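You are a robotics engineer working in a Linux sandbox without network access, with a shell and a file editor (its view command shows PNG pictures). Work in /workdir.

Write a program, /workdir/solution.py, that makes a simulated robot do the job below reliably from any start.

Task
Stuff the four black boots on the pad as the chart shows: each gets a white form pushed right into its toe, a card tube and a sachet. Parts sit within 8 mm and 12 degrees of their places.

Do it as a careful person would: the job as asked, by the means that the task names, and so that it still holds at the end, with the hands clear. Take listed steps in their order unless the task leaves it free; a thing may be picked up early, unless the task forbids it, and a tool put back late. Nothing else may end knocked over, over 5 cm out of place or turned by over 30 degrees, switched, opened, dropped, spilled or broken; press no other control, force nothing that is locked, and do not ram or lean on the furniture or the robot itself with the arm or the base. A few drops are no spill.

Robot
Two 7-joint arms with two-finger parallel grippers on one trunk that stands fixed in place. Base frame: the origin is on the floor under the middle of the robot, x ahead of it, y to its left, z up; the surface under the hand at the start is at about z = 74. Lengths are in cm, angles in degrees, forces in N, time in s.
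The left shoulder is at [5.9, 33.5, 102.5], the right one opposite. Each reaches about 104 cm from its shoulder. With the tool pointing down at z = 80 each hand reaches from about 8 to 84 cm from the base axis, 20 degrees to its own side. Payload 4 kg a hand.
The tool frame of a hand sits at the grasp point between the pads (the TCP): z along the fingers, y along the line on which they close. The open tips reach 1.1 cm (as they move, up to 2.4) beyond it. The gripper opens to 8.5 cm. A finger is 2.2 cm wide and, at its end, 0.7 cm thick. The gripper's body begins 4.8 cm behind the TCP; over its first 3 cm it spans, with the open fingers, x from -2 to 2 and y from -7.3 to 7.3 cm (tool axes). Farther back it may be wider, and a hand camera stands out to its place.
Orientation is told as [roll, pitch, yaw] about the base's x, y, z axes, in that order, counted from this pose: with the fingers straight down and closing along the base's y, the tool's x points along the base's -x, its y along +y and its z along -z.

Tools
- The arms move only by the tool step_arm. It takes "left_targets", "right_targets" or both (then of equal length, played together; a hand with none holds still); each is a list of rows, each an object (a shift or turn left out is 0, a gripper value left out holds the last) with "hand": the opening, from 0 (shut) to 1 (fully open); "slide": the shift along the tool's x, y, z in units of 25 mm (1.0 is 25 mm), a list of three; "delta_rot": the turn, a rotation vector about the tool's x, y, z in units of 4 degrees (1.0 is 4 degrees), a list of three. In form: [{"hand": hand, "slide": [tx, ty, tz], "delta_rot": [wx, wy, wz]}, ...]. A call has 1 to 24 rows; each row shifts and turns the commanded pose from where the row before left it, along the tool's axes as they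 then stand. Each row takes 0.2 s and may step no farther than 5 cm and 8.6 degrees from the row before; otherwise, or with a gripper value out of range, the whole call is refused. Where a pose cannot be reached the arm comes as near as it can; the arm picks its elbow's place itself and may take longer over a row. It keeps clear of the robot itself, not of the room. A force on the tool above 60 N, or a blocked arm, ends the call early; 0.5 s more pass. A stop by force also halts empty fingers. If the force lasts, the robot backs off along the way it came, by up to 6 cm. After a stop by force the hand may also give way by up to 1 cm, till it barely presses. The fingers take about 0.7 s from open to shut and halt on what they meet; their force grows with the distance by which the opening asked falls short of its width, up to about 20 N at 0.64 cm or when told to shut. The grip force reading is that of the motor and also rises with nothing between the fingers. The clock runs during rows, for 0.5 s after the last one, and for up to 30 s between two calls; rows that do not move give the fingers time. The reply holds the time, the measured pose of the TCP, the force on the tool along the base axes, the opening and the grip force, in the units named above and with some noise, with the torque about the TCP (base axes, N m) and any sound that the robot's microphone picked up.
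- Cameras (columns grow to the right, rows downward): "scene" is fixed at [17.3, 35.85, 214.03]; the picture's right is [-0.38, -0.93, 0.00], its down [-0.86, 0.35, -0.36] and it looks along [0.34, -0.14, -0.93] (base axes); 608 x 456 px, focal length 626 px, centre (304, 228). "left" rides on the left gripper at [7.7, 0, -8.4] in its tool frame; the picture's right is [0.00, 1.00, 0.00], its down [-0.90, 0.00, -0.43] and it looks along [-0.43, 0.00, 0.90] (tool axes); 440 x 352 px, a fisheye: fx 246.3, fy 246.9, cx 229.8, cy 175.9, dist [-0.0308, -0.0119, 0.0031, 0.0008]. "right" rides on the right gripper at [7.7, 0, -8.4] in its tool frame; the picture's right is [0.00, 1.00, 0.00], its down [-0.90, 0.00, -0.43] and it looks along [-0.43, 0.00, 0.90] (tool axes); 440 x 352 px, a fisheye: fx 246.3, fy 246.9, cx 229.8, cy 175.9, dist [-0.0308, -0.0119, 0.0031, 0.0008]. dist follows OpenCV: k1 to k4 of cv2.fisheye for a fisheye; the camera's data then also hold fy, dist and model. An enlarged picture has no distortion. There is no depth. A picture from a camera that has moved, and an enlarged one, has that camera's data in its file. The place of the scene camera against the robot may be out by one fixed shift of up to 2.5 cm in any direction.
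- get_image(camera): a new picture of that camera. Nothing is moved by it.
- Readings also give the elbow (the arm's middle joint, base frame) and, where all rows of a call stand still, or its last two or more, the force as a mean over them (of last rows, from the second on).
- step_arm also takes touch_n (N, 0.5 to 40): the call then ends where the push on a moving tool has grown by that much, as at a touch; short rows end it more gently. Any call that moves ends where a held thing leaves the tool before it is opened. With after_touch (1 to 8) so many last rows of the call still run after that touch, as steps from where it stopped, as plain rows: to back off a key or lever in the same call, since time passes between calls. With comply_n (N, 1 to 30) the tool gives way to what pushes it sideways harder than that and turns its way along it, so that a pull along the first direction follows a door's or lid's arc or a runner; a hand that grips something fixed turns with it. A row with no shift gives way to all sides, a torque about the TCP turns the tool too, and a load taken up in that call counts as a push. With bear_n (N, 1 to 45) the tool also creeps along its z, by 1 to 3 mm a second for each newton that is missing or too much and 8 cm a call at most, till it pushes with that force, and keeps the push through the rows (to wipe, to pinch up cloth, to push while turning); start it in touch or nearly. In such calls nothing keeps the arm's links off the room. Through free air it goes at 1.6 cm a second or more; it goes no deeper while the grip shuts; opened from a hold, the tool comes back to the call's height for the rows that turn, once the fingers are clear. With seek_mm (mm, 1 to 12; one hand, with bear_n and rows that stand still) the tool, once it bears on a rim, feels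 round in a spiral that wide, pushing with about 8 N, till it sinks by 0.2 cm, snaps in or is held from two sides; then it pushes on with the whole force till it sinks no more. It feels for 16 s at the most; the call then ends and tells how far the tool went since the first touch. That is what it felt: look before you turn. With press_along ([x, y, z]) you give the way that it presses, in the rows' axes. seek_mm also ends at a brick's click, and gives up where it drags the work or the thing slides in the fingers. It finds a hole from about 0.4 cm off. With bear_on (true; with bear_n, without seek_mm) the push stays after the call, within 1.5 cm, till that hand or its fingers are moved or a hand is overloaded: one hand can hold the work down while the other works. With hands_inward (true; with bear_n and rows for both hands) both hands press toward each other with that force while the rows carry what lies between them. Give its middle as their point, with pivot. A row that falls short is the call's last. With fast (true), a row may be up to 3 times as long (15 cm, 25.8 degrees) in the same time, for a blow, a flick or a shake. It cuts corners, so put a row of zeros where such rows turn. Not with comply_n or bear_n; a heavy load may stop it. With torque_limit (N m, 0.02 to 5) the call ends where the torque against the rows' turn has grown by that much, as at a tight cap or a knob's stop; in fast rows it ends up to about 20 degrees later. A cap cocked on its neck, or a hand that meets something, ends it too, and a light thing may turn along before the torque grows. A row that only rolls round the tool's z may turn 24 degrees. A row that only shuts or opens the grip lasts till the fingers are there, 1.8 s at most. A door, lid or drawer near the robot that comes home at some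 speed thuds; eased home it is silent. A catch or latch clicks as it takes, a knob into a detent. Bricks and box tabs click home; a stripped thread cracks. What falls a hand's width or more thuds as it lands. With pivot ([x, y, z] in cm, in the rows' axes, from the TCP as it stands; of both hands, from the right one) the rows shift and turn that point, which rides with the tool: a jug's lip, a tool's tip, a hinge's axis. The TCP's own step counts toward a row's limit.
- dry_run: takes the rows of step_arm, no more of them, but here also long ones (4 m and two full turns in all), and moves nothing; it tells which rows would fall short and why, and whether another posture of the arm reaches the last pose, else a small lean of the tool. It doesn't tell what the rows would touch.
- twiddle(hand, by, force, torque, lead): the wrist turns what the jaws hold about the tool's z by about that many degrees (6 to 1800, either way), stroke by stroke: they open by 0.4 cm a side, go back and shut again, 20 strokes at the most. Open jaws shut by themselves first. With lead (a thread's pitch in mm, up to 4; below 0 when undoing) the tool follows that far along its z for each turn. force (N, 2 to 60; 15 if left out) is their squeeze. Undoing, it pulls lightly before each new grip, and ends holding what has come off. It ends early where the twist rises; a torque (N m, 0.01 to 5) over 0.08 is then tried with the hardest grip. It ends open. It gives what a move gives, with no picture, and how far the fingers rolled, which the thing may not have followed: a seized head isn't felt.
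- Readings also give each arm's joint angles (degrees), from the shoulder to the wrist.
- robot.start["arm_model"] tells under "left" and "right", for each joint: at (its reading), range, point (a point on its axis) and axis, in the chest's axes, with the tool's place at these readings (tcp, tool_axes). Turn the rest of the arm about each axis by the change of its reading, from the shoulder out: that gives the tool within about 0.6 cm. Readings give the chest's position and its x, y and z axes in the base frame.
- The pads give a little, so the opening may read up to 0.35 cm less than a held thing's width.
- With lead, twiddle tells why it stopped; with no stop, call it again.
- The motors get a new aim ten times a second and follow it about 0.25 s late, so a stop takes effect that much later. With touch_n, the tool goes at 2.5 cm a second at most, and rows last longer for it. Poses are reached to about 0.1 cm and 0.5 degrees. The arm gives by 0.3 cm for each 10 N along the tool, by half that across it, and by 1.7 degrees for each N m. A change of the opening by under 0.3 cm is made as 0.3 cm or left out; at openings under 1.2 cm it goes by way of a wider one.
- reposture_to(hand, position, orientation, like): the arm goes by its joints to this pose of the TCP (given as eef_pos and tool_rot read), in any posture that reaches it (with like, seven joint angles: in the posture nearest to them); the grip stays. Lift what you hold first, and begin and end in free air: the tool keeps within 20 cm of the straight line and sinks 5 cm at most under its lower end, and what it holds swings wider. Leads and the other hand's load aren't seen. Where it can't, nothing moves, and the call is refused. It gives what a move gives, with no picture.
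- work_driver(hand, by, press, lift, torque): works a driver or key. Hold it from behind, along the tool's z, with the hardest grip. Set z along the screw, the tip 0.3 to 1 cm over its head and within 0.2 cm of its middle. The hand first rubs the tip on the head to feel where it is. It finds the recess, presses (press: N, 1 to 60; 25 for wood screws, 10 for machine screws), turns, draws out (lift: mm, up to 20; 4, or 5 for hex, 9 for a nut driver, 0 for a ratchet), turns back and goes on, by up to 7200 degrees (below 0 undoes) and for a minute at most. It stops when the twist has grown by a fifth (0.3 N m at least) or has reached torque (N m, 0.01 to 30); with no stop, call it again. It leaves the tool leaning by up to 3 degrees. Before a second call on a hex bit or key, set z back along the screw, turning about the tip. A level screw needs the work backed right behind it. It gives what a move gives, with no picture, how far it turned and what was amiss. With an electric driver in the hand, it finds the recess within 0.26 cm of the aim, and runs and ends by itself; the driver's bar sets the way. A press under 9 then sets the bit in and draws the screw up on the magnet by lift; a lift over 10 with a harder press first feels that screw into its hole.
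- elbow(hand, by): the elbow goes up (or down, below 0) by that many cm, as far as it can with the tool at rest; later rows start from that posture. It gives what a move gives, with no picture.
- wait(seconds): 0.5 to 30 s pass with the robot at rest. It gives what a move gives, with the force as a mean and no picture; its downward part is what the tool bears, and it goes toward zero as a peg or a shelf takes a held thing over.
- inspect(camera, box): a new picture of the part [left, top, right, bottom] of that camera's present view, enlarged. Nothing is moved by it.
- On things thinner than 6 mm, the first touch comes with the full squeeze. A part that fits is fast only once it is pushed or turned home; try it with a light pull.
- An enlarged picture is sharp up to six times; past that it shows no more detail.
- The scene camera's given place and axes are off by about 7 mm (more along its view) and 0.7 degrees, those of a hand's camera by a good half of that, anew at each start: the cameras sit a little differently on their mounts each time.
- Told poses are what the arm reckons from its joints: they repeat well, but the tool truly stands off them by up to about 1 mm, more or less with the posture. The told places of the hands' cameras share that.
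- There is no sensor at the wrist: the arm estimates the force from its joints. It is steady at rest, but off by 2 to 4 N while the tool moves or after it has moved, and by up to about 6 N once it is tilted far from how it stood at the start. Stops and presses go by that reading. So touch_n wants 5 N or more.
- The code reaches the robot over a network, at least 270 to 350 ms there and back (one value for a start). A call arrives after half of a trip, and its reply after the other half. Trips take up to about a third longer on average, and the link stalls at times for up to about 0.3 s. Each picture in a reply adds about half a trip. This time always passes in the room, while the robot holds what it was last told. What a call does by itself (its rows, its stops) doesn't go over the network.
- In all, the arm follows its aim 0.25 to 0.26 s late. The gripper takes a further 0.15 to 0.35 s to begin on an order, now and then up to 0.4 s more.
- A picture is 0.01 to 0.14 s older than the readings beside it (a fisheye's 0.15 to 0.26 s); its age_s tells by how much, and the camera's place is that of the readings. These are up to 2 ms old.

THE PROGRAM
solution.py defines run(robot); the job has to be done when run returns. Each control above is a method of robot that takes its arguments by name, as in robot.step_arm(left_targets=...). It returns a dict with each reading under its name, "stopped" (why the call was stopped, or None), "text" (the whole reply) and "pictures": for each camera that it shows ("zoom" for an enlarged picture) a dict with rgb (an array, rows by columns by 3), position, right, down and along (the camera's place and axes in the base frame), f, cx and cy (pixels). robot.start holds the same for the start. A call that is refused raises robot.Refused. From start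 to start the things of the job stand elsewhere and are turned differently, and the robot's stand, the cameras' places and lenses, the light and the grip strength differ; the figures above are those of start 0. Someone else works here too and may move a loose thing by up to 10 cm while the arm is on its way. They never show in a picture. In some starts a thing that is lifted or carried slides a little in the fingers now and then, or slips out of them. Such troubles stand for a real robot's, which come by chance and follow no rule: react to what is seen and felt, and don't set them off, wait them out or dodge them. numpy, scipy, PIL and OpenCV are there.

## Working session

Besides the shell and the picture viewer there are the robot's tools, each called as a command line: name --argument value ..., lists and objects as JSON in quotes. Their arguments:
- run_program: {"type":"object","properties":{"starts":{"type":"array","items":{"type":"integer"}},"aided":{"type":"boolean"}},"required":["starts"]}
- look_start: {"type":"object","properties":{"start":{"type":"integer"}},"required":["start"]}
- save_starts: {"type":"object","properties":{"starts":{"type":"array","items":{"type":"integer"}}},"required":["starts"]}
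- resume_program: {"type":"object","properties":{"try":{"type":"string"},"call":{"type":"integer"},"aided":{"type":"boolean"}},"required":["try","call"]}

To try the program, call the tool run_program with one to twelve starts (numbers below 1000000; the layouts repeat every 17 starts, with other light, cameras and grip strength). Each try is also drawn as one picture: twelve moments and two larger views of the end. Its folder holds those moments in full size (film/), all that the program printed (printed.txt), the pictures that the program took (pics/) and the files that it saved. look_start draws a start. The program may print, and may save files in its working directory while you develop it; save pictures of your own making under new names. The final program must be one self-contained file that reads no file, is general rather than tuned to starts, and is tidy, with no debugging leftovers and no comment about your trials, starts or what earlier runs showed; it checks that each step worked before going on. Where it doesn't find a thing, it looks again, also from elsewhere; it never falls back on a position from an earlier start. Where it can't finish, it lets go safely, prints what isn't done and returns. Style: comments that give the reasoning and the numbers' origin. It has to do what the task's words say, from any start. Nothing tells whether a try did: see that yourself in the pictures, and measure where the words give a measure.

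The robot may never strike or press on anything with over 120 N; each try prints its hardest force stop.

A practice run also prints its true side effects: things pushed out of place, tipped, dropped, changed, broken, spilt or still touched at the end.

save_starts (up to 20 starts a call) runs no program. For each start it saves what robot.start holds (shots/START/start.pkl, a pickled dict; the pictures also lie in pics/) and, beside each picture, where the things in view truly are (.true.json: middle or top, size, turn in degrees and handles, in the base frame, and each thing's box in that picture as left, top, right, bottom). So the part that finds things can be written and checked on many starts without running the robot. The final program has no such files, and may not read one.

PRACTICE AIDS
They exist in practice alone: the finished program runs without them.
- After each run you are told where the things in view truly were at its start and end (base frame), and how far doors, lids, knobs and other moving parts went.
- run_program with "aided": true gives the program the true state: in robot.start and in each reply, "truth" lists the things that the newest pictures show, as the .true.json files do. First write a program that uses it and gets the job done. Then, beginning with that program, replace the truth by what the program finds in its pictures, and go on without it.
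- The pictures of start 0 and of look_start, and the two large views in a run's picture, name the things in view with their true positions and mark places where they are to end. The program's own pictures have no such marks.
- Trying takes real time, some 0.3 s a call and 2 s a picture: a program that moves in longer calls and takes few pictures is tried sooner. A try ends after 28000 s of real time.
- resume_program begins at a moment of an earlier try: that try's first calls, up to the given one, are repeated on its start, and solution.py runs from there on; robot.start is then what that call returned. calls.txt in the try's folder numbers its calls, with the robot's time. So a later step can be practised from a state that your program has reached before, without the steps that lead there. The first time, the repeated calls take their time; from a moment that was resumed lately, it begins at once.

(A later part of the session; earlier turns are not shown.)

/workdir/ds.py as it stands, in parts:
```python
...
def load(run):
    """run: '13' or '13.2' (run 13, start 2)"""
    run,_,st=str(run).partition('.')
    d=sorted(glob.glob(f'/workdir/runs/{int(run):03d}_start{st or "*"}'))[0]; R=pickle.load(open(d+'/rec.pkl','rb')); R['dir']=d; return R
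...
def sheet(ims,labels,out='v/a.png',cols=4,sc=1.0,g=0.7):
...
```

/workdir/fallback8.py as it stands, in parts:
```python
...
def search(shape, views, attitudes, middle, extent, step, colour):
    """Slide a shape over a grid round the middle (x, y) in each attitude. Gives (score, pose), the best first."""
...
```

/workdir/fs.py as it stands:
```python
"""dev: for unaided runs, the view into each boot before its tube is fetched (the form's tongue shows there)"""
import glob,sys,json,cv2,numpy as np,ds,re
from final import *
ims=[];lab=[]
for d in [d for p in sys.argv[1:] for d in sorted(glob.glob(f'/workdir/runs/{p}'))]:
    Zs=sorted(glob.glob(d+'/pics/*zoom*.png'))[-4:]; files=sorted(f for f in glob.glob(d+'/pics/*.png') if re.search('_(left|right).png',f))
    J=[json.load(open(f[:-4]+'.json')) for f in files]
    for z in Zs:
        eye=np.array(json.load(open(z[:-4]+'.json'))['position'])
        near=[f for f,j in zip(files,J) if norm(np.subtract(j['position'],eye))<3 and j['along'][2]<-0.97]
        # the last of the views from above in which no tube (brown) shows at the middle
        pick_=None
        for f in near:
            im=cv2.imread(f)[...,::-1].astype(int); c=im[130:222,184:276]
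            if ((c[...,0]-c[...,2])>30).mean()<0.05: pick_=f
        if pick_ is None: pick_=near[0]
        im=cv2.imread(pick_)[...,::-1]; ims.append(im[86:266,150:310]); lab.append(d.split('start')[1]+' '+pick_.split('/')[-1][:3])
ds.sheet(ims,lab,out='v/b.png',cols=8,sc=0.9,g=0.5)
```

View /workdir/runs/086_start188/film.png

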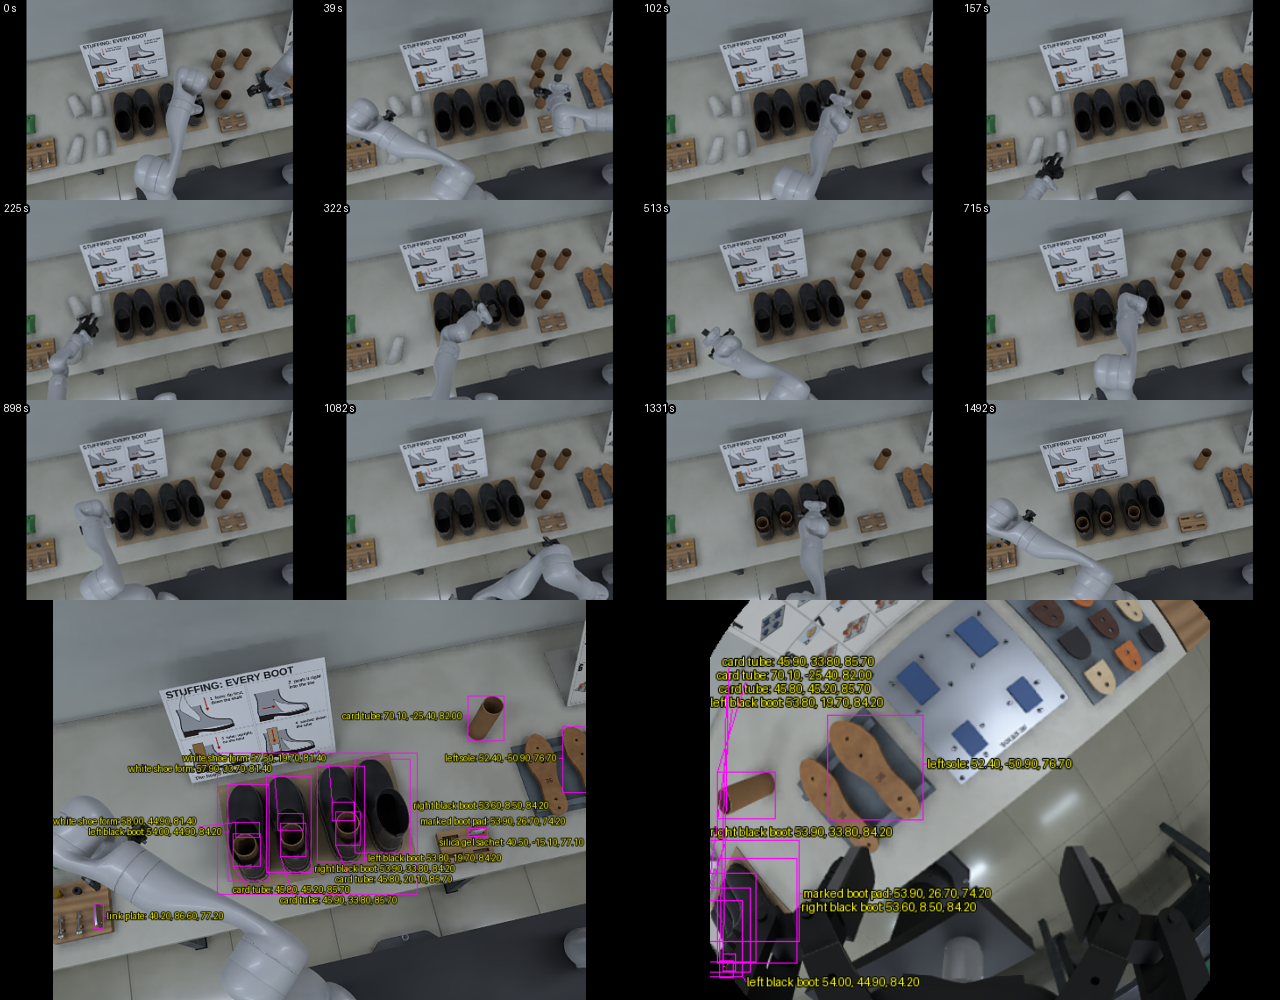

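View /workdir/runs/086_start184/film.png

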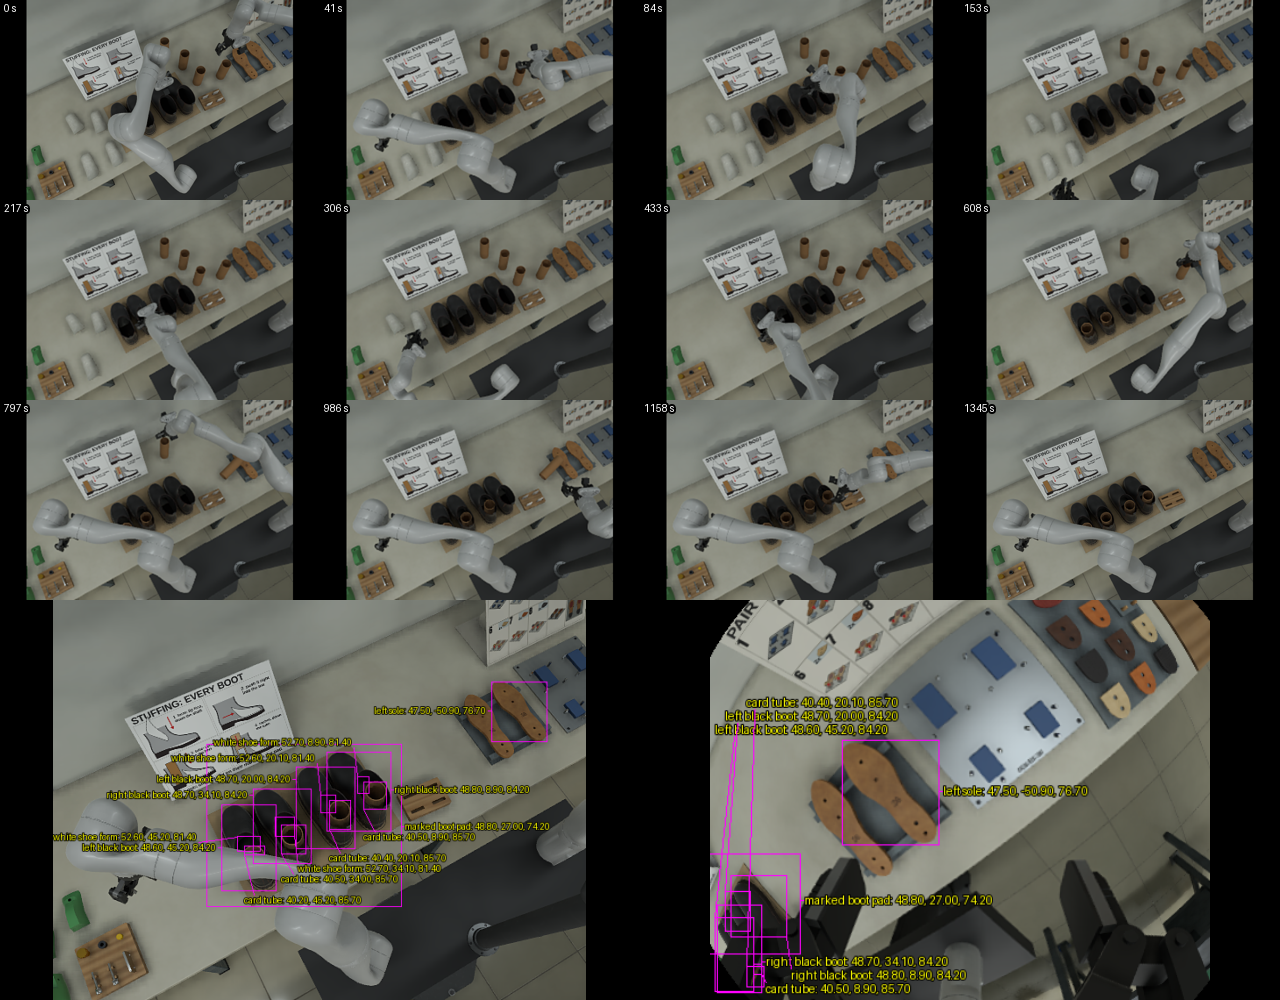

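```bash
cd /workdir; sed -n 1322,1655p solution.py
```

```text
        left += [self.look_at(put(self.pad, (x, 38, 76)), 40, [self.left]) for x in (-12, 11)]
        self.loose += list(filter(self.is_loose, spot(Form, left, put(self.pad, (2, 38, 0)), (32, 22))))[:4]
        for kind in (Form, Tube):  # one that is overlooked could be knocked over
            self.known(kind, 4)
        return True

    def at_hand(self, kind):
        return [thing for thing in self.loose if type(thing) is kind]

    def known(self, kind, count=1):
        """The loose things of a kind. For too few the table is searched, first where that kind is laid out."""
        side = 1 if kind is Form else -1
        for x, y in ((-12, 40), (14, 40), (36, 40), (14, 0), (-16, 10), (-16, -16), (-12, -40), (14, -40)):
            if len(self.at_hand(kind)) < count:
                self.rummage(put(self.pad, (x, side * y, 0)), kind)
        if not self.at_hand(kind):
            raise Lost(f"no {kind.__name__.lower()} was found")
        return self.at_hand(kind)

    def rummage(self, place, kind):
        """Look afresh, from above and three sides, for things of a kind round a place, however they lie."""
        target, far = np.r_[place[:2], 77], 46 if kind is Tube else 30  # a tube rolls, or stays on top of the boots
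        self.use(min(self.arms, key=lambda arm: norm(target - arm.shoulder)))
        views = [self.look_at(target, far + 2)] + [self.look_aslant(target, far, azimuth) for azimuth in (-100, 0, 100)]
        views = [view for view in views if view]
        for boot, i in itertools.product(self.boots, range(len(views))):  # what has the colour sought is blanked out
            if kind is Tube and boot.tube:
                views[i] = views[i].behind(put(boot.tube.pose, np.vstack([TUBE_END[:, 0], TUBE_END[:, 0] - 2 * Z])))
            elif kind is not Tube and norm(boot.centre - views[i].eye) < norm(target - views[i].eye) - 5:
                views[i] = views[i].behind(put(boot.pose, MOUTH[:, 0]))
        found = list(filter(self.is_loose, spot_tubes(views, place) if kind is Tube else
                            spot(kind, views, place, (16, 16), kind.fallen, self.at_hand(kind))))
        self.loose = found + [old for old in self.loose if type(old) is not kind
                              or all(norm(old.centre - new.centre) > kind.apart for new in found)]
        return found

    def is_loose(self, find):
        """Whether a find can be a thing to take, and is not better known already."""
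        def near(things, distance):
            return any(norm((find.centre - thing.centre)[:2]) < distance for thing in things)

        # The table begins 25 cm ahead at the nearest, and the next workplace on it 57 cm from the pad's middle.
        here = find.centre[0] > 25 and abs(put(inv(self.pad), find.centre)[1]) < 57
        if type(find) is Tube:  # it may rest on anything, or roll next door; but the soles there make a weak match too
            return (here or find.score > find.sure) and not (find.upright and near(self.boots, 5))
        for chart in self.at_hand(Chart):  # seen aslant, its white stand passes for a form
            x, y, _ = put(inv(chart.pose), find.centre)
            here &= x < 0 or abs(y) > 23
        foot = put(find.pose, find.hull)[:, 2].min() - TABLE
        borne = foot > -1.2 and (foot < 1.5 or near(self.at_hand(Rack), 10))  # neither sunk in the table nor hovering
        racked = [sachet for sachet in self.at_hand(Sachet) if sachet.racked]
        return here and borne and not near(self.boots, 5) and not near(racked, 2)

    def inspect(self, boot, arms=None):
        """Look into a boot from straight above, and note where it stands."""
        for distance in (19, 25, 22):
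            view = self.look_at(put(boot.pose, (-7.3, 0, 91)), distance, arms)
            if not boot.refit([view]):
                others = [other for other in self.boots if other is not boot]
                found = [new for new in spot(Boot, [view], boot.pose[:3, 3], (12, 12))
                         if all(norm(new.centre - other.centre) > 6 for other in others)]
                boot.pose = found[0].pose if found else boot.pose
            elif norm((view.eye - boot.centre)[:2]) < 2:
                boot.sharpen(view)
                return view
        raise Trouble("the boot was not seen from above")

    # ------------------------------------------------------------ taking and carrying

    def plan(self, things, grips, goals, rises, margin):
        """The best arm, thing and grip to bring a thing to one of the goals (dislike, pose), and the tool's pose there.

        The hand has to get straight up by the rises at either end, and to pass the thing's neighbours by the margin.
        The thing's pose is changed to the equal one that suits the grip.
        """
        def best(arm, grip, gap, choices, rise, room, margin):
            tools = [(dislike, M, M @ grip.pose) for dislike, M in choices]
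            return max([(self.merit(arm, [T, up(rise, T)], gap, room, margin) - dislike, M)
                        for dislike, M, T in tools if T[2, 2] < -0.3], key=first, default=(-99, None))

        plans = []
        for arm, grip in itertools.product(self.arms, grips):
            placing, goal = best(arm, grip, grip.release, goals, rises[1], self.columns(things[0]), 1)
            for thing in things if placing > -20 else ():
                alike = [(0, M) for M in thing.alike()]
                taking, M = best(arm, grip, grip.opening, alike, rises[0], self.columns(thing), margin)
                # Those nearest to the robot and the boots go first: they are in the way of the others.
                liking = thing.centre[1] / 20 - thing.centre[0] / 60 + 2 * (arm is self.working)
                worth = min(taking, 4) + min(placing, 5) + liking - self.dislike(arm, grip)
                plans.append((worth, min(taking, placing), arm, thing, M, grip, goal))
        _, least, arm, thing, M, grip, goal = max(plans, key=first, default=(0, -99) + (None,) * 5)
        if least < -8:
            raise Lost(f"no arm gets at the {things[0].name}")
        thing.pose, thing.grip = M, grip
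        return self.use(arm), thing, goal @ grip.pose

    def approach(self, arm, thing, station, landmark):
        """Go to the station (a function of the grasp's pose) and look at a landmark again, since it may be moved."""
        self.sought = thing
        self.tried.append((arm, thing.grip))
        goal, hand, room = thing.pose @ thing.grip.pose, hand_points(thing.grip.opening), self.columns(thing)
        # Where the hand comes within 1 cm of anything, it goes on slowly and by feel.
        height = next((z for z in range(25) if clearance([up(z, station(goal))], hand, room, self.wall) > 1), 0)
        require(arm.travel(up(height, station(goal)), thing.grip.opening, [goal, up(8, goal)]), "the arm was stopped")
        require(height == 0 or arm.move(station(goal), step=0.6, touch_n=8), "the hand met something")
        if landmark:
            self.find_again(landmark, arm.look())
            require(arm.move(station(thing.pose @ thing.grip.pose), step=1), "the arm was stopped")

    def find_again(self, thing, view):
        """Follow a loose thing, with what stands in it, to where the view shows it. If it is gone, it is forgotten."""
        group = [(other, inv(thing.pose) @ other.pose) for other in self.loose
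                 if other is thing or type(thing) is Rack and type(other) is Sachet and other.racked]
        expected = thing.centre
        seen = all(thing.refit([view], 1.2, 0.75) for _ in range(2))  # the second fit goes on from the first's limit
        # A weak match will do where it is expected. Elsewhere it may be a part of a thing that has been turned.
        doubt = thing.upright and norm(thing.centre - expected) > 1 and thing.score < 1.35 * thing.sure
        if doubt or not seen:
            self.forget(thing, *dict(group))
            raise Trouble(f"the {thing.name} is not where it was")
        for other, within in group:
            other.pose = thing.pose @ within

    def forget(self, *things):
        """The first of these is looked for afresh when the robot recovers."""
        self.sought = things[0]
        self.loose = [other for other in self.loose if other not in things]

    def take(self, arm, thing, lift):
        grip = thing.grip
        self.loose = [other for other in self.loose if other is not thing]
        require(arm.move(thing.pose @ grip.pose, step=0.6, touch_n=8), "the hand met something")
        arm.grip(grip.squeeze)
        require(grip.widths[0] < arm.gap < grip.widths[1], f"the {thing.name} is not between the fingers")
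        arm.load, thing.in_hand, thing.taken_at = thing, inv(grip.pose), arm.aim
        self.carry(arm, arm.move(up(lift, arm.aim), step=1.5))

    @staticmethod
    def carry(arm, arrived):
        """Check a move made with a load."""
        thing = arm.load
        if arm.gap < thing.grip.widths[0] or "left the tool" in (arm.stopped or ""):
            arm.load = None
            thing.pose = blend(thing.pose, arm.pose @ thing.in_hand, 0.7)  # the arm stops a little after the fall
            raise Trouble(f"the {thing.name} slipped out")
        require(arrived, "the arm was stopped")

    def check_hold(self, arm, boot, spread, noise):
        """Things slide in the plane of the pads: see how the load lies now, and that the boot is still there."""
        thing, view = arm.load, arm.look()
        expected = arm.pose @ thing.in_hand
        pads = arm.pose @ shift(z=1.2)
        near, far = (fit(thing.shape, [view], expected, np.multiply(spread, k), pads) for k in (1, 3.5))
        M, thing.score = far if far[1] > near[1] + 0.1 else near  # so wide a search could also end on a false edge
        require(thing.score > 0.85 * thing.sure, f"the {thing.name} lies askew in the fingers")
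        if norm(put(M, thing.hull) - put(expected, thing.hull)).max() > noise:
            thing.in_hand = inv(arm.pose) @ M
        # The load hides much of the mouth, or all of it, so at best a shift of the boot can be told.
        view = view.behind(put(M, thing.hull))
        shown = min(1, view.shows(view.project(put(boot.pose, MOUTH[:, 0]))).sum() / 16)
        B, score = fit(boot.shape, [view], boot.pose, (0.5, 0.5, 0, 0, 0, 0), boot.pose)
        there = score > 0.45 * shown and norm(B[:3, 3] - boot.pose[:3, 3]) < 1  # a tube's play in the mouth
        require(there or shown < 0.5, "the boot is not where it was")

    def recover(self):
        """After a trouble: put back what is still held, draw away, and see how things lie now."""
        arm, thing = self.working, self.sought
        if arm.load:
            back = arm.load.taken_at
            if norm(back[:2, 3] - arm.aim[:2, 3]) < 3 or arm.travel(up(6, back)):
                arm.move(back, step=0.5, touch_n=6)
            arm.let_go()
        elif arm.gap < 7:
            arm.grip(arm.gap + 1.2)
        arm.move(arm.aim @ shift(z=-3), up(3, arm.aim @ shift(z=-3)), step=1.5)
        if thing:
            self.rummage(thing.centre, type(thing))

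    def on_mark(self, boot):
        """Whether the boot is on its mark; if not, it is put back."""
        off = inv(boot.mark) @ boot.pose
        if norm(off[:2, 3]) < 0.55 and abs(heading(off)) < 4.5:  # what is in it needs the rest of the 8 mm
            return True

        def merit(choice):
            arm, grip = choice
            poses = [up(z, M @ grip.pose) for M in (boot.pose, boot.mark) for z in (0, 6)]
            return self.merit(arm, poses, grip.opening, self.columns(boot), 1)

        arm, boot.grip = max(itertools.product(self.arms, BOOT_GRIPS), key=merit)
        goal = boot.mark @ boot.grip.pose
        require(self.use(arm).travel(up(5, boot.pose @ boot.grip.pose), boot.grip.opening, [goal]),
                "the arm was stopped")
        self.take(arm, boot, 0.3)
        self.carry(arm, arm.move(up(0.3, goal), goal, step=0.2, angle=1))
        arm.let_go()
        arm.move(up(5, goal), step=1)
        boot.pose = boot.mark
        return False

    # ------------------------------------------------------------ steps 1 and 2: the form

    def form_step(self, boot):
        view = self.inspect(boot, [self.left])
        if boot.is_choked(view):  # this comes first: such a boot cannot be taken by its mouth
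            self.unstick_form(boot, view)
        elif not self.on_mark(boot):
            return False
        elif (x := boot.tongue(view)) is None:
            self.bring_form(boot)
        elif x < HOME:
            self.push_form(boot, x)
        else:
            return True

    def bring_form(self, boot):
        arm, way = self.left, [boot.form_at(*station) for station in WAY_IN]

        def merit(form, grip):
            M = form.pose @ grip.pose
            poses = [M @ shift(z=-back) for back in (0, 3, 6, 10)] + [up(4, M), up(11, M)]
            inside = arm.slack([F @ grip.pose for F in way[1:]]).min()
            taking = self.merit(arm, poses, grip.opening, self.columns(form), 1.5)
            return min(taking, inside, 4) - self.dislike(arm, grip) - form.centre[0] / 50  # the nearest goes first

        forms = self.known(Form)
        choices = [(merit(form, grip), form, grip) for form in forms if form.upright for grip in TONGUE_GRIPS]
        best, form, grip = max(choices, key=first, default=(-99, forms[0], None))
        if best < -12:
            return self.right_form(form)
        form.grip = grip
        self.approach(self.use(arm), form, lambda M: M @ shift(z=-10), form)
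        self.take(arm, form, 6)
        self.carry(arm, arm.travel(arm.within_reach(way[0] @ grip.pose), then=[F @ grip.pose for F in way[1:]]))
        self.check_hold(arm, boot, (0.15, 0, 0, 0, 5, 0), 0)
        self.carry(arm, arm.move(way[1] @ inv(form.in_hand), step=1.5))
        self.lead_form(arm, boot, WAY_IN[2:])

    def lead_form(self, arm, boot, stations):
        """Lead the held form down through the stations and let go. From the last of WAY_IN it slides on by itself."""
        form = arm.load
        for _ in range(2):  # the force estimate is rough, so a mere brush with the lining can end the first go
            way = [boot.form_at(*station) @ inv(form.in_hand) for station in lower(stations, arm.aim @ form.in_hand)]
            arrived = arm.move(*way, step=0.5, angle=3, touch_n=8)
            self.carry(arm, True)
            if arrived:
                break
        arm.let_go()
        arm.move(arm.aim @ shift(z=-3), up(3, arm.aim @ shift(z=-6)), step=0.8)

    def unstick_form(self, boot, view):
        """A form that slips or is let go early sticks in the shaft. It is taken again and led on."""
        arm = self.left
        form = boot.stuck_form([view, self.look_at(put(boot.pose, (-14, 0, 91)), 21, [arm])])
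        rest = lower(WAY_IN, form.pose)

        def choice(grip, stations, room):
            M = form.pose @ grip.pose
            poses = [M @ shift(z=-5), M] + [boot.form_at(*station) @ grip.pose for station in stations]
            return self.merit(arm, poses, grip.opening, room, 0.3) - self.dislike(arm, grip), grip, stations

        # A tongue that leans far out over the toe may be out of reach. The form is then first tipped back by a wall.
        best, form.grip, stations = max((choice(grip, rest, self.columns(boot)) for grip in TONGUE_GRIPS), key=first)
        if best < -2 and (steep := [(x, z, pitch) for x, z, pitch in rest if pitch > 50]):
            best, form.grip, stations = max((choice(grip, steep, self.columns()) for grip in WALL_GRIPS), key=first)
        require(best > -12, "the arm does not get at the form in the boot")
        self.tried.append((arm, form.grip))
        goal = form.pose @ form.grip.pose
        require(arm.travel(goal @ shift(z=-5), 3.2, [goal]), "the arm was stopped")
        self.take(arm, form, 0)
        self.lead_form(arm, boot, stations)

    def right_form(self, form):
        """Take a form that has fallen over, or stands awkwardly, and set it on its feet in the open, nose first."""
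        room, takes = self.columns(form), []
        for arm, grip in itertools.product(self.arms, WALL_GRIPS + BODY_GRIPS if form.upright else WALL_GRIPS):
            poses = [form.pose @ grip.pose @ shift(z=-back) for back in (0, 3, 7)]
            taking = self.merit(arm, poses + [up(12, poses[0])], grip.opening, room, 0.8)
            takes.append((taking - self.dislike(arm, grip), arm, grip))
        # Places where the forms are laid out, those with the most room beside them first.
        places = [self.pad @ shift(x, y, TABLE) for x in range(-10, 15, 4) for y in range(32, 49, 4)]
        places.sort(key=lambda M: -clearance([up(5, M)], Form.hull, room + (0, 0, 0, 99), self.wall))
        # With its tip on the table it falls back on its feet from up to 67 degrees.
        goals = [(pitch / 8, M @ shift(7.9, 0, 0.8) @ spin(yaw * Z) @ spin(pitch * Y) @ shift(-7.9, 0, -0.5))
                 for M in places[:4] for yaw in (0, -20, 20) for pitch in (10, 20, 30, 40, 50)]
        plans = []
        for taking, arm, grip in sorted(takes, key=first)[-16:]:
            for dislike, M in goals:
                poses = [M @ grip.pose, up(8, M @ grip.pose), M @ grip.pose @ shift(z=-5)]
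                placing = self.merit(arm, poses, grip.opening, room, 1.5)
                worth = min(taking, 3) + min(placing, 3) - dislike - self.dislike(arm, grip) / 2
                plans.append((worth, min(taking, placing), arm, grip, M))
        _, least, arm, form.grip, M = max(plans, key=first)
        if least < -8:
            self.forget(form)  # it may have been made out wrongly
            raise Lost("no arm gets at the form")
        self.approach(self.use(arm), form, lambda M: M @ shift(z=-7), form)
        self.take(arm, form, 8)
        goal = M @ form.grip.pose
        self.carry(arm, arm.travel(up(5, goal), then=[goal]))
        arm.move(goal, step=0.5, touch_n=7)
        arm.let_go(form.grip.opening)
        arm.move(arm.aim @ shift(z=-5), step=1)
        form.pose = M
        self.rummage(form.centre, Form)

    def push_form(self, boot, x):
        """The fingers go down behind the tongue, at x, and push it forward, leaning so as to clear the mouth.

        Their way is given as the x and z of their tips in the boot's frame, and their lean toward the toe.
        """
        arm = self.working
        if x > -10.1:
            gap, start = 0, max(x - 1.5, -10.9)
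            lean = max(-21, 5.3 * (start + 6.3))
            way = [(start + 0.3, 95, 0.6 * lean), (start, 91, lean), (start, tongue_height(x) - 0.9, lean)]
            way += [(a, np.interp(a, (-10.5, -6.5, -4.9), (86.8, 85.5, 85.3)), min(9, 5.3 * (a + 6.2)))
                    for a in np.linspace(start + 0.8, -4.85, 5)]
            way += [(-5.3, 85.8, 5), (-6, 95, 3)]
        else:  # It has rocked back and sticks in the heel, 1 cm from the wall. One finger fits in and draws it free.
            gap = 2.4
            way = [(-10.6, 95, -15), (-11.3, 91, -21), (-11.45, 86.1, -21),
                   (-10.5, 86.5, -21), (-9.5, 87.2, -18), (-9.8, 95, -10)]
        tip = shift(0, 0, tip_reach(gap))
        way = max(([boot.pose @ shift(a, 0, z) @ spin(-lean * Y) @ shift(gap / 2) @ spin(roll * Z) @ DOWN @ inv(tip)
                    for a, z, lean in way] for roll in (90, -90)), key=lambda poses: arm.slack(poses).min())
        require(arm.travel(way[0], gap, way[1:]), "the arm was stopped")
        arm.move(*way[1:3], step=0.6, touch_n=7)
        if arm.pose[2, 3] < way[2][2, 3] + 1.2:  # else the fingers have come down on something
            arm.move(*way[3:-2], step=0.4, angle=3)
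            arm.move(way[-2], step=1)
        arm.move(way[-1], step=1)

    # ------------------------------------------------------------ step 3: the tube
```

```bash
cd /workdir; awk '$2>315 && $2<560' runs/086_start188/calls.txt | awk '{printf "%s:%s:%s ", $1,$2,substr($4,1,6)} END{print ""}'; python - <<'E'
import glob,json,cv2,numpy as np,ds,re
fs=sorted(f for f in glob.glob('runs/086_start188/pics/*.png') if re.search('_(left|right).png',f))
ims=[];lab=[]
for f in fs:
    n=int(f.split('/')[-1][:3]); j=json.load(open(f[:-4]+'.json'))
    if 180<n<300:
        ims.append(cv2.imread(f)[...,::-1]); lab.append(f"{n} {np.round(j['position']).astype(int)}")
print(len(ims))
ds.sheet(ims[:30],lab[:30],cols=6,sc=0.6,g=0.9)
E
```

```text
147:317.6:step_a 148:319.1:step_a 149:322.4:step_a 150:322.7:dry_ru 151:327.3:step_a 152:327.7:get_im 153:328.4:dry_ru 154:334.0:step_a 155:338.4:step_a 156:342.0:step_a 157:343.0:step_a 158:345.9:step_a 159:346.2:dry_ru 160:350.6:step_a 161:351.0:get_im 162:351.7:dry_ru 163:353.8:step_a 164:354.1:get_im 165:355.7:dry_ru 166:360.2:step_a 167:362.1:step_a 168:362.4:get_im 169:363.9:step_a 170:367.6:step_a 171:369.7:step_a 172:371.8:step_a 173:372.1:dry_ru 174:374.7:step_a 175:376.1:step_a 176:377.8:step_a 177:378.1:dry_ru 178:381.7:step_a 179:382.0:get_im 180:382.5:dry_ru 181:385.3:step_a 182:386.5:step_a 183:386.8:get_im 184:387.3:dry_ru 185:392.0:step_a 186:393.4:step_a 187:393.7:get_im 188:394.2:dry_ru 189:398.8:step_a 190:400.1:step_a 191:400.4:get_im 192:413.2:dry_ru 193:417.5:step_a 194:417.8:get_im 195:418.9:dry_ru 196:425.2:step_a 197:427.1:step_a 198:427.4:get_im 199:428.9:step_a 200:432.7:step_a 201:434.1:step_a 202:435.9:step_a 203:436.3:dry_ru 204:439.9:step_a 205:440.3:get_im 206:440.8:dry_ru 207:443.8:step_a 208:445.1:step_a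 209:445.5:get_im 210:446.1:dry_ru 211:451.1:step_a 212:452.5:step_a 213:452.9:get_im 214:453.4:dry_ru 215:458.7:step_a 216:460.2:step_a 217:460.6:get_im 218:478.1:dry_ru 219:483.8:step_a 220:484.1:get_im 221:487.0:step_a 222:489.0:step_a 223:494.6:step_a 224:498.6:step_a 225:508.2:repost 226:508.5:dry_ru 227:511.9:step_a 228:512.3:get_im 229:512.8:dry_ru 230:515.4:step_a 231:516.6:step_a 232:516.9:get_im 233:517.5:dry_ru 234:521.9:step_a 235:524.1:step_a 236:524.4:get_im 237:524.9:dry_ru 238:529.5:step_a 239:530.8:step_a 240:531.1:get_im 241:544.5:dry_ru 242:549.4:step_a 243:549.7:get_im 244:550.2:dry_ru 245:553.4:step_a 246:554.8:step_a 247:555.2:get_im 248:555.7:dry_ru 
22
```

View /workdir/v/a.png

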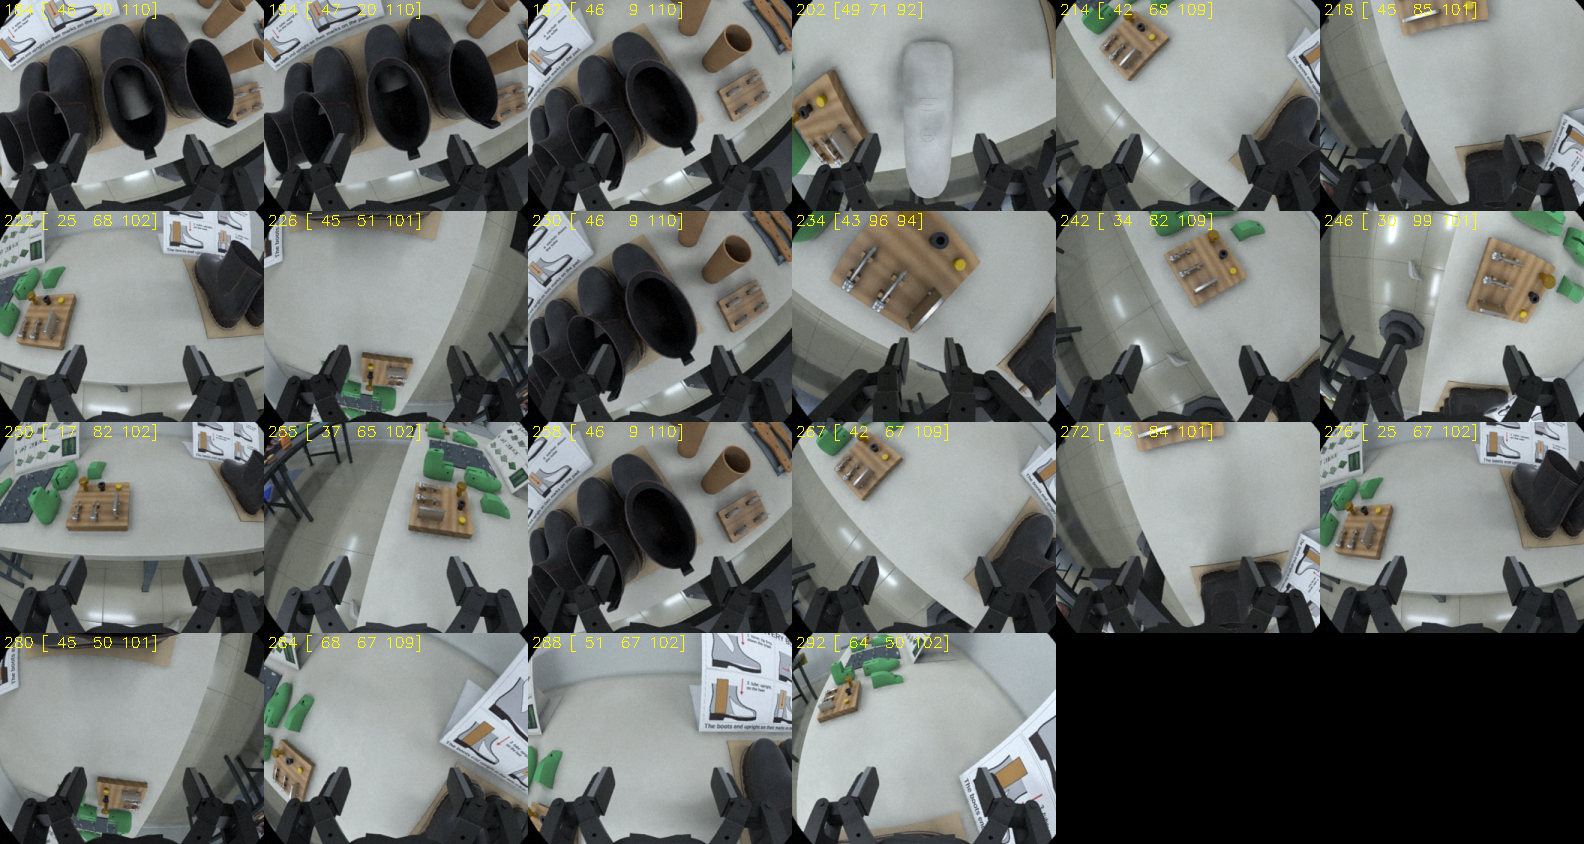

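```bash
cd /workdir; sed -n 232,368p solution.py; grep -n "WAY_IN =" -B4 -A6 solution.py; sed -n 1222,1246p solution.py; grep -n "TONGUE_GRIPS =" -B14 -A3 solution.py
```

```text
            hinge *= np.where(dot(hinge, np.cross(upper, fore)) < 0, -1, 1)[..., None]
            spare = np.minimum(spare, 168 - acos(-dot(hinge, M[..., :3, 1])))
        return (spare - 0.1 * abs(swing[:, 0])).max(-1)

    def rows(self, poses):
        """The steps from pose to pose, in the rows' units of 2.5 cm and 4 degrees."""
        steps = [inv(A) @ B for A, B in zip([self.aim] + poses, poses)]
        return [{"slide": list(D[:3, 3] / 2.5), "delta_rot": list(turn_of(D) / 4)} for D in steps]

    def move(self, *goals, step=4.0, angle=7.5, gap=None, **options):
        """Go through the goals in straight lines; False if the move was stopped."""
        poses = subdivide([self.aim, *goals], step, angle)
        for i in range(0, len(poses), 24):  # a call takes 24 rows
            part = poses[i:i + 24]
            rows = self.rows(part)
            if gap is not None:
                rows[0]["hand"] = min(1.0, gap / OPEN)
            self.note(self.robot.step_arm(**{f"{self.side}_targets": rows}, **options))
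            short = norm(self.pose[:3, 3] - part[-1][:3, 3]) > 1.5  # more than the arm gives under 40 N
            if self.stopped or short:
                self.aim = self.pose
                return False
            self.aim = blend(part[-1], self.pose, 0.3)  # bleeds off any error in the tracked aim
        return True

    def grip(self, gap):
        self.note(self.robot.step_arm(**{f"{self.side}_targets": [{"hand": min(1.0, gap / OPEN)}]}))

    def let_go(self, gap=None):
        self.grip(gap or self.load.grip.release)
        self.load = None

    def would_reach(self, poses):
        keep = np.unique(np.linspace(0, len(poses) - 1, 24).round().astype(int))
        try:
            reply = self.robot.dry_run(**{f"{self.side}_targets": self.rows([poses[i] for i in keep])})
        except self.robot.Refused:
            return False
        return "fall short" not in reply["text"]

    def within_reach(self, M, spare=0):
        """The pose, slid toward or away from the shoulder by as little as brings it within reach."""
        out = unit((M[:3, 3] - WRIST * M[:3, 2] - self.shoulder) * (1, 1, 0))
        tries = np.repeat(M[None], 61, 0)
        tries[:, :3, 3] += np.array(sorted(range(-40, 21), key=abs))[:, None] * out
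        return tries[np.argmax(self.slack(tries, roll=False) >= spare)]

    def route(self, A, B, body, extra_turn=0):
        """Two legs: up from A till the body is above everything and across; then down to B."""
        def raised(M):
            return up(max(0, CLEAR - put(M, body)[:, 2].min()), M)

        axis = np.cross(A[:3, 2], B[:3, 2])
        swing = unit(axis) * np.degrees(np.arctan2(norm(axis), A[:3, 2] @ B[:3, 2]))
        twist = turn_of(inv(spin(swing) @ A) @ B)[2]
        twist -= extra_turn * np.sign(twist)
        a, b = raised(A)[:3, 3], raised(B)[:3, 3]
        n = int(max(norm(b - a) / 4, np.hypot(norm(swing), twist) / 7.5)) + 2
        across = [raised(pose((spin(s * swing) @ A @ spin(s * twist * Z))[:3, :3], a + s * (b - a)))
                  for s in np.linspace(0, 1, n)]
        # The pose at the top comes twice: the arm follows a row late and would otherwise cut that corner.
        over = [self.within_reach(M) for M in subdivide([A, across[0]], 3, 7.5) + across]
        down = [self.within_reach(M) for M in subdivide([across[-1], B], 3, 7.5)[:-1]]
        return (over, down + [B]) if down else (over + [B],)

    @property
    def turned_over(self):
        """Whether the wrist is twisted half round and bent backward. It then soon runs into its limits."""
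        return abs(self.joints[4]) > 90 and self.joints[5] < -15

    def unwind(self, goal):
        """Go by the joints to high above the goal, into a posture with the shoulder and the wrist unwound."""
        def high(M):
            return self.within_reach(up(max(0, 117 - M[2, 3]), M))  # it may sink by 5 and swing a load of 16

        self.move(high(self.aim))
        if self.turned_over:
            # reposture_to may refuse the way out of that, so rows turn the wrist's three joints back. The tool
            # swings out ahead in this, so the wrist is first drawn in, away from the wall.
            self.move(shift(*((38, self.shoulder[1]) - put(self.aim, -WRIST * Z)[:2])) @ self.aim)
            twist, bend, roll = np.multiply(self.joints[4:], (self.outward, 1, self.outward))
            wrist = shift(*put(self.aim, -WRIST * Z))
            fore = unit(wrist[:3, 3] - self.elbow)
            hinge = unit(np.cross(self.aim[:3, 2], fore))
            if self.turned_over and wrist[0, 3] < 42:
                self.move(*[high(wrist @ spin(-s * twist * fore) @ spin(s * (60 - bend) * hinge) @ inv(wrist)
                                 @ self.aim @ spin(-s * roll * Z)) for s in np.linspace(0, 1, 24)])
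        M = high(goal)
        angles = Rotation.from_matrix((M @ inv(DOWN))[:3, :3]).as_euler("xyz", degrees=True)
        x, y, _ = M[:3, 3] - self.shoulder
        like = [-self.outward * np.degrees(np.arctan2(y, x)), 20, 0, 60, 0, 100, 0]  # the elbow up, toward the tool
        with contextlib.suppress(self.robot.Refused):
            self.note(self.robot.reposture_to(hand=self.side, position=list(M[:3, 3]), orientation=list(angles),
                                              like=like))
        self.aim = self.pose

    def finds_way(self, goal, gap=None, then=()):
        """A way over the top of everything to a posture from which the poses in then are in reach too, or None."""
        body = hand_points(self.gap if gap is None else gap)
        if self.load:
            body = np.vstack([body, put(self.load.in_hand, self.load.hull)])
        ahead = shift(42, self.shoulder[1]) @ pointing(0, 0)  # the upper arm is upright there, so it unwinds freely
        # A shoulder that has swung over the top goes on toward joint 1's end, where reposture_to finds no way out.
        wound_up = self.turned_over or abs(self.joints[0]) > 100 and self.joints[1] < -30
        for start in (ahead, goal) if wound_up and not self.load else (None, ahead, goal):
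            if start is not None:
                self.unwind(start)
            for extra_turn in (0, 360):
                way = self.route(self.aim, goal, body, extra_turn)
                if self.would_reach(sum(way, []) + subdivide([goal, *then], 3, 7.5)):
                    return way

    def follow(self, way, gap=None):
        for leg in way:
            if not self.move(*leg, step=4.6, angle=8.2, gap=gap):  # a row may be 5 cm and 8.6 degrees long
                return False
            if self.elbow[0] > 20 and self.elbow[2] < 116:  # over the table: it must not come down to the chart's top
                self.note(self.robot.elbow(hand=self.side, by=20))
        return True

    def travel(self, goal, gap=None, then=()):
        """Go to the goal over the top of everything; False if the move was stopped."""
        way = self.finds_way(goal, gap, then)
        require(way, f"the {self.side} arm finds no way to {goal[:3, 3].round()}")
        return self.follow(way, gap)

    def park(self):
        """Out to its own side, elbow and all."""
        rest = shift(42, 66 * self.outward, 117) @ pointing(40 * self.outward, 10)
        self.travel(rest, None if self.load else OPEN)
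        self.unwind(rest)


# ---------------------------------------------------------------- pictures

CAMERA = shift(7.7, 0, -8.4) @ spin(-25.56 * Y) @ spin(90 * Z)  # the hand camera in the tool frame, as told
PINHOLE = (1 / 3, 2 / 15, 17 / 315, 62 / 2835)  # an enlarged picture as a fisheye: the tangent's series
1197-
1198-# ---------------------------------------------------------------- the job
1199-
1200-# The way of a form down the shaft, for Boot.form_at: steep past the mouth, then flattening under the instep.
1201:WAY_IN = [(-10, 104, 58), (-10, 98, 64), (-9.5, 96, 64), (-8.6, 94, 64), (-7.7, 92, 64), (-7.3, 90, 64),
1202-          (-7.0, 88.6, 63), (-6.5, 86.9, 56), (-5.9, 85, 44), (-5, 83, 32), (-4.3, 82, 26)]
1203-HOME = -4.55  # the tongue's edge is at -3.75 when the form's tip is hard against the toe; 8 mm less will do
1204-
1205-
1206-def lower(stations, M):
1207-    """The stations that a form at this pose still has to pass."""
        self.mishaps = Trouble, robot.Refused

    # ------------------------------------------------------------ getting about

    def columns(self, but=None):
        """Everything that is known to stand on the table."""
        things = self.boots + [boot.tube for boot in self.boots if boot.tube] + self.loose
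        return np.vstack([np.empty((0, 4))] + [thing.columns() for thing in things if thing is not but])

    def merit(self, arm, poses, gap, room, margin):
        """Above 0 if the arm reaches the poses with the hand this far from the room's columns; at best 6."""
        slack = arm.slack(poses).min()
        if slack < -3:
            return slack - 50
        return min(slack, 6) + 10 * min(0, clearance(poses, hand_points(gap), room, self.wall) - margin)

    def dislike(self, arm, grip):
        """An arm and a grip that have been tried in this step did not get it done, so others come first."""
        return grip.dislike + sum(0.5 + 1.5 * (used is grip) for by, used in self.tried if by is arm)

    def use(self, arm):
        """One arm works at a time; the other waits out at its own side."""
        if arm is not self.working:
            self.working.park()
        self.working = arm
1161-    """A form's tongue is part of a cylinder that slopes by 44 degrees. The fingers come from behind and aside."""
1162-    along, out = np.array([cos(44), 0, -sin(44)]), np.array([sin(44), 0, cos(44)])
1163-    normal, round_ = cos(roll) * out + sin(roll) * Y, cos(roll) * Y - sin(roll) * out
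1164-    middle = np.array([-7.9, 0, 9.45]) - 3.9 * out + 3.65 * normal + (lean / 90 + cos(lean)) * along
1165-    return pose(axes_along(cos(lean) * along - sin(lean) * round_, side * normal), middle)
1166-
1167-
1168-def wall_pinch(i, lean, side):
1169-    """Anywhere on the form's rear edge, at its point i."""
1170-    normal, edge = FORM_NORMALS[0, i], unit(FORM[0, i + 1] - FORM[0, i - 1])
1171-    inward = unit(np.cross(edge, normal) * np.sign(np.cross(edge, normal)[0]))
1172-    return pose(axes_along(cos(lean) * inward + sin(lean) * edge, side * normal), FORM[0, i] + inward)
1173-
1174-
1175:TONGUE_GRIPS = [pinch(tongue_pinch(*angles), dislike=0.7 * k) for k, angles in
1176-                enumerate(((18, 30, -1), (20, 35, -1), (15, 25, -1), (20, 40, -1), (18, 30, 1), (20, 35, 1)))]
1177-WALL_GRIPS = [pinch(wall_pinch(i, lean, side), 3.2, abs(lean) / 25)
1178-              for i in (1, 2, 4, 7, 10, 20, 23, 26, 28, 29) for lean in range(-45, 46, 15) for side in (-1, 1)]
```

```bash
cd /workdir; for d in runs/0[6-8]*; do n=$(grep -c "form slipped out" $d/printed.txt 2>/dev/null); if [ "${n:-0}" -gt 0 ]; then echo -n "$(basename $d):$n:$(grep -c 'no form was found' $d/printed.txt) "; fi; done; echo; grep -n "^CLEAR" solution.py; sed -n 163,183p solution.py; python - <<'E'
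import glob,json,cv2,numpy as np,ds
ims=[];lab=[]
for d in sorted(glob.glob('runs/086*')):
    last={}
    for f in sorted(glob.glob(d+'/pics/*zoom*.png')):
        y=json.load(open(f[:-4]+'.json'))['position'][1]
        k=next((k for k in last if abs(k-y)<4),y); last[k]=f
    fs=[last[k] for k in sorted(last,reverse=True)]
    for i in range(4):
        ims.append(cv2.imread(fs[i])[70:370,70:370,::-1] if i<len(fs) else np.zeros((300,300,3),np.uint8)); lab.append(d.split('start')[1]+' '+(fs[i].split('/')[-1][:3] if i<len(fs) else '-'))
ds.sheet(ims,lab,cols=8,sc=0.5,g=0.35)
E
python fs.py 086_start185 086_start190 086_start192
```

```text
065_start208:1:0 068_start124:1:0 075_start138:1:0 075_start146:1:0 076_start14:2:0 076_start15:2:0 084_start161:2:0 084_start167:1:0 085_start180:1:0 086_start187:1:0 086_start188:1:2 
143:CLEAR = 96.5  # carrying height of the lowest point: the boots' pull tabs end at 94.1


def clearance(poses, points, columns, wall):
    """Least distance of points that ride on the poses from the table, the wall and columns (x, y, radius, top)."""
    P = np.vstack([put(M, points) for M in poses])
    least = min(P[:, 2].min() - TABLE, wall - P[:, 0].max())
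    P = P[P[:, 2] < 104]  # the tallest column is the chart, up to 101
    if len(P):
        C = columns[((columns[:, :2] > P[:, :2].min(0) - 8) & (columns[:, :2] < P[:, :2].max(0) + 8)).all(1)]
        aside = np.hypot(P[:, None, 0] - C[:, 0], P[:, None, 1] - C[:, 1]) - C[:, 2]
        least = np.maximum(aside, P[:, None, 2] - C[:, 3]).min(initial=least)
    return least


# ---------------------------------------------------------------- an arm

UPPER, FORE, WRIST = 42.1, 31.45, 31.0  # link lengths, from the arm model


class Arm:
    """An arm with its hand and camera: moves to poses in the base frame, and ways there that it can follow."""
```

View /workdir/v/a.png

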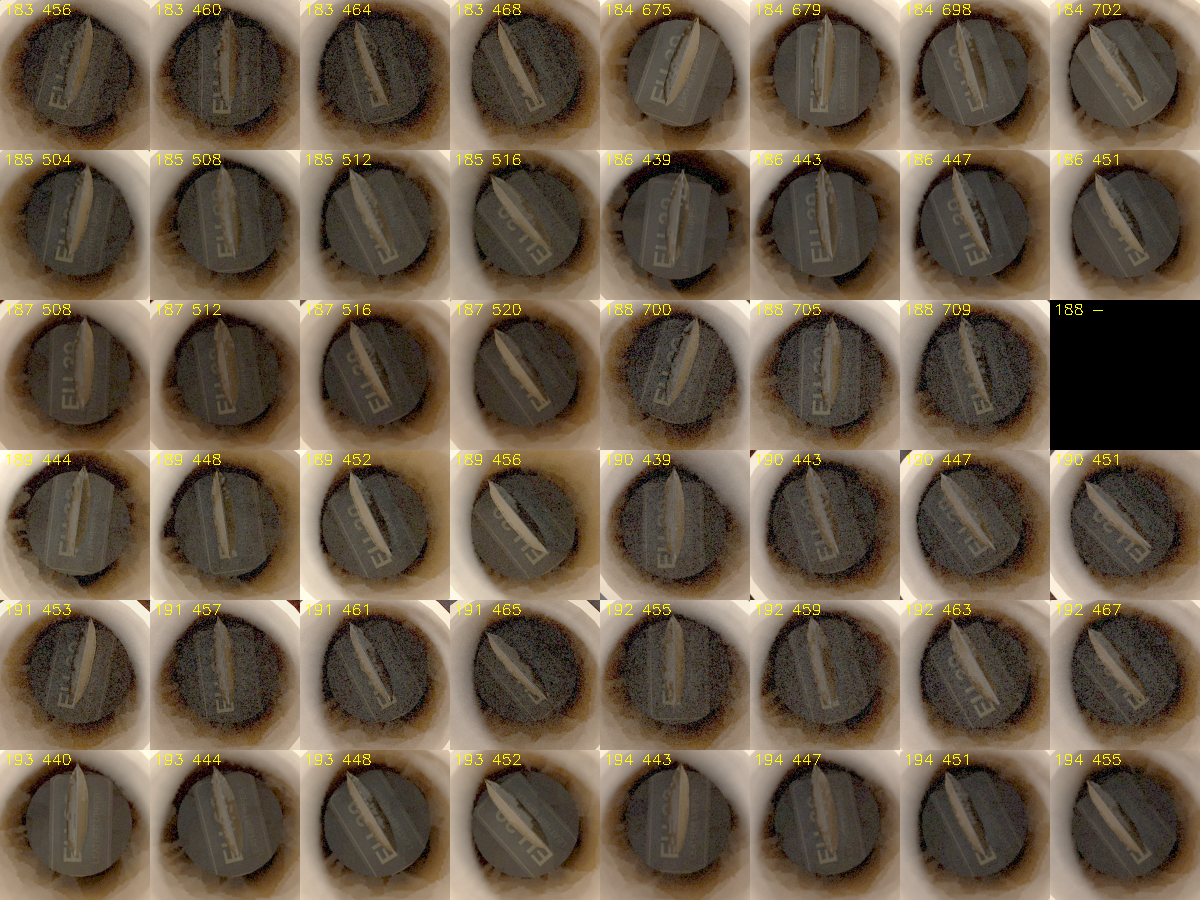

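View /workdir/v/b.png

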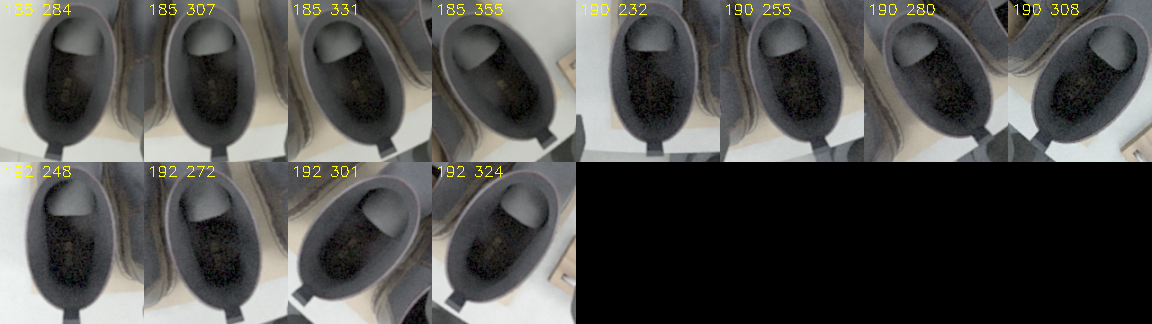

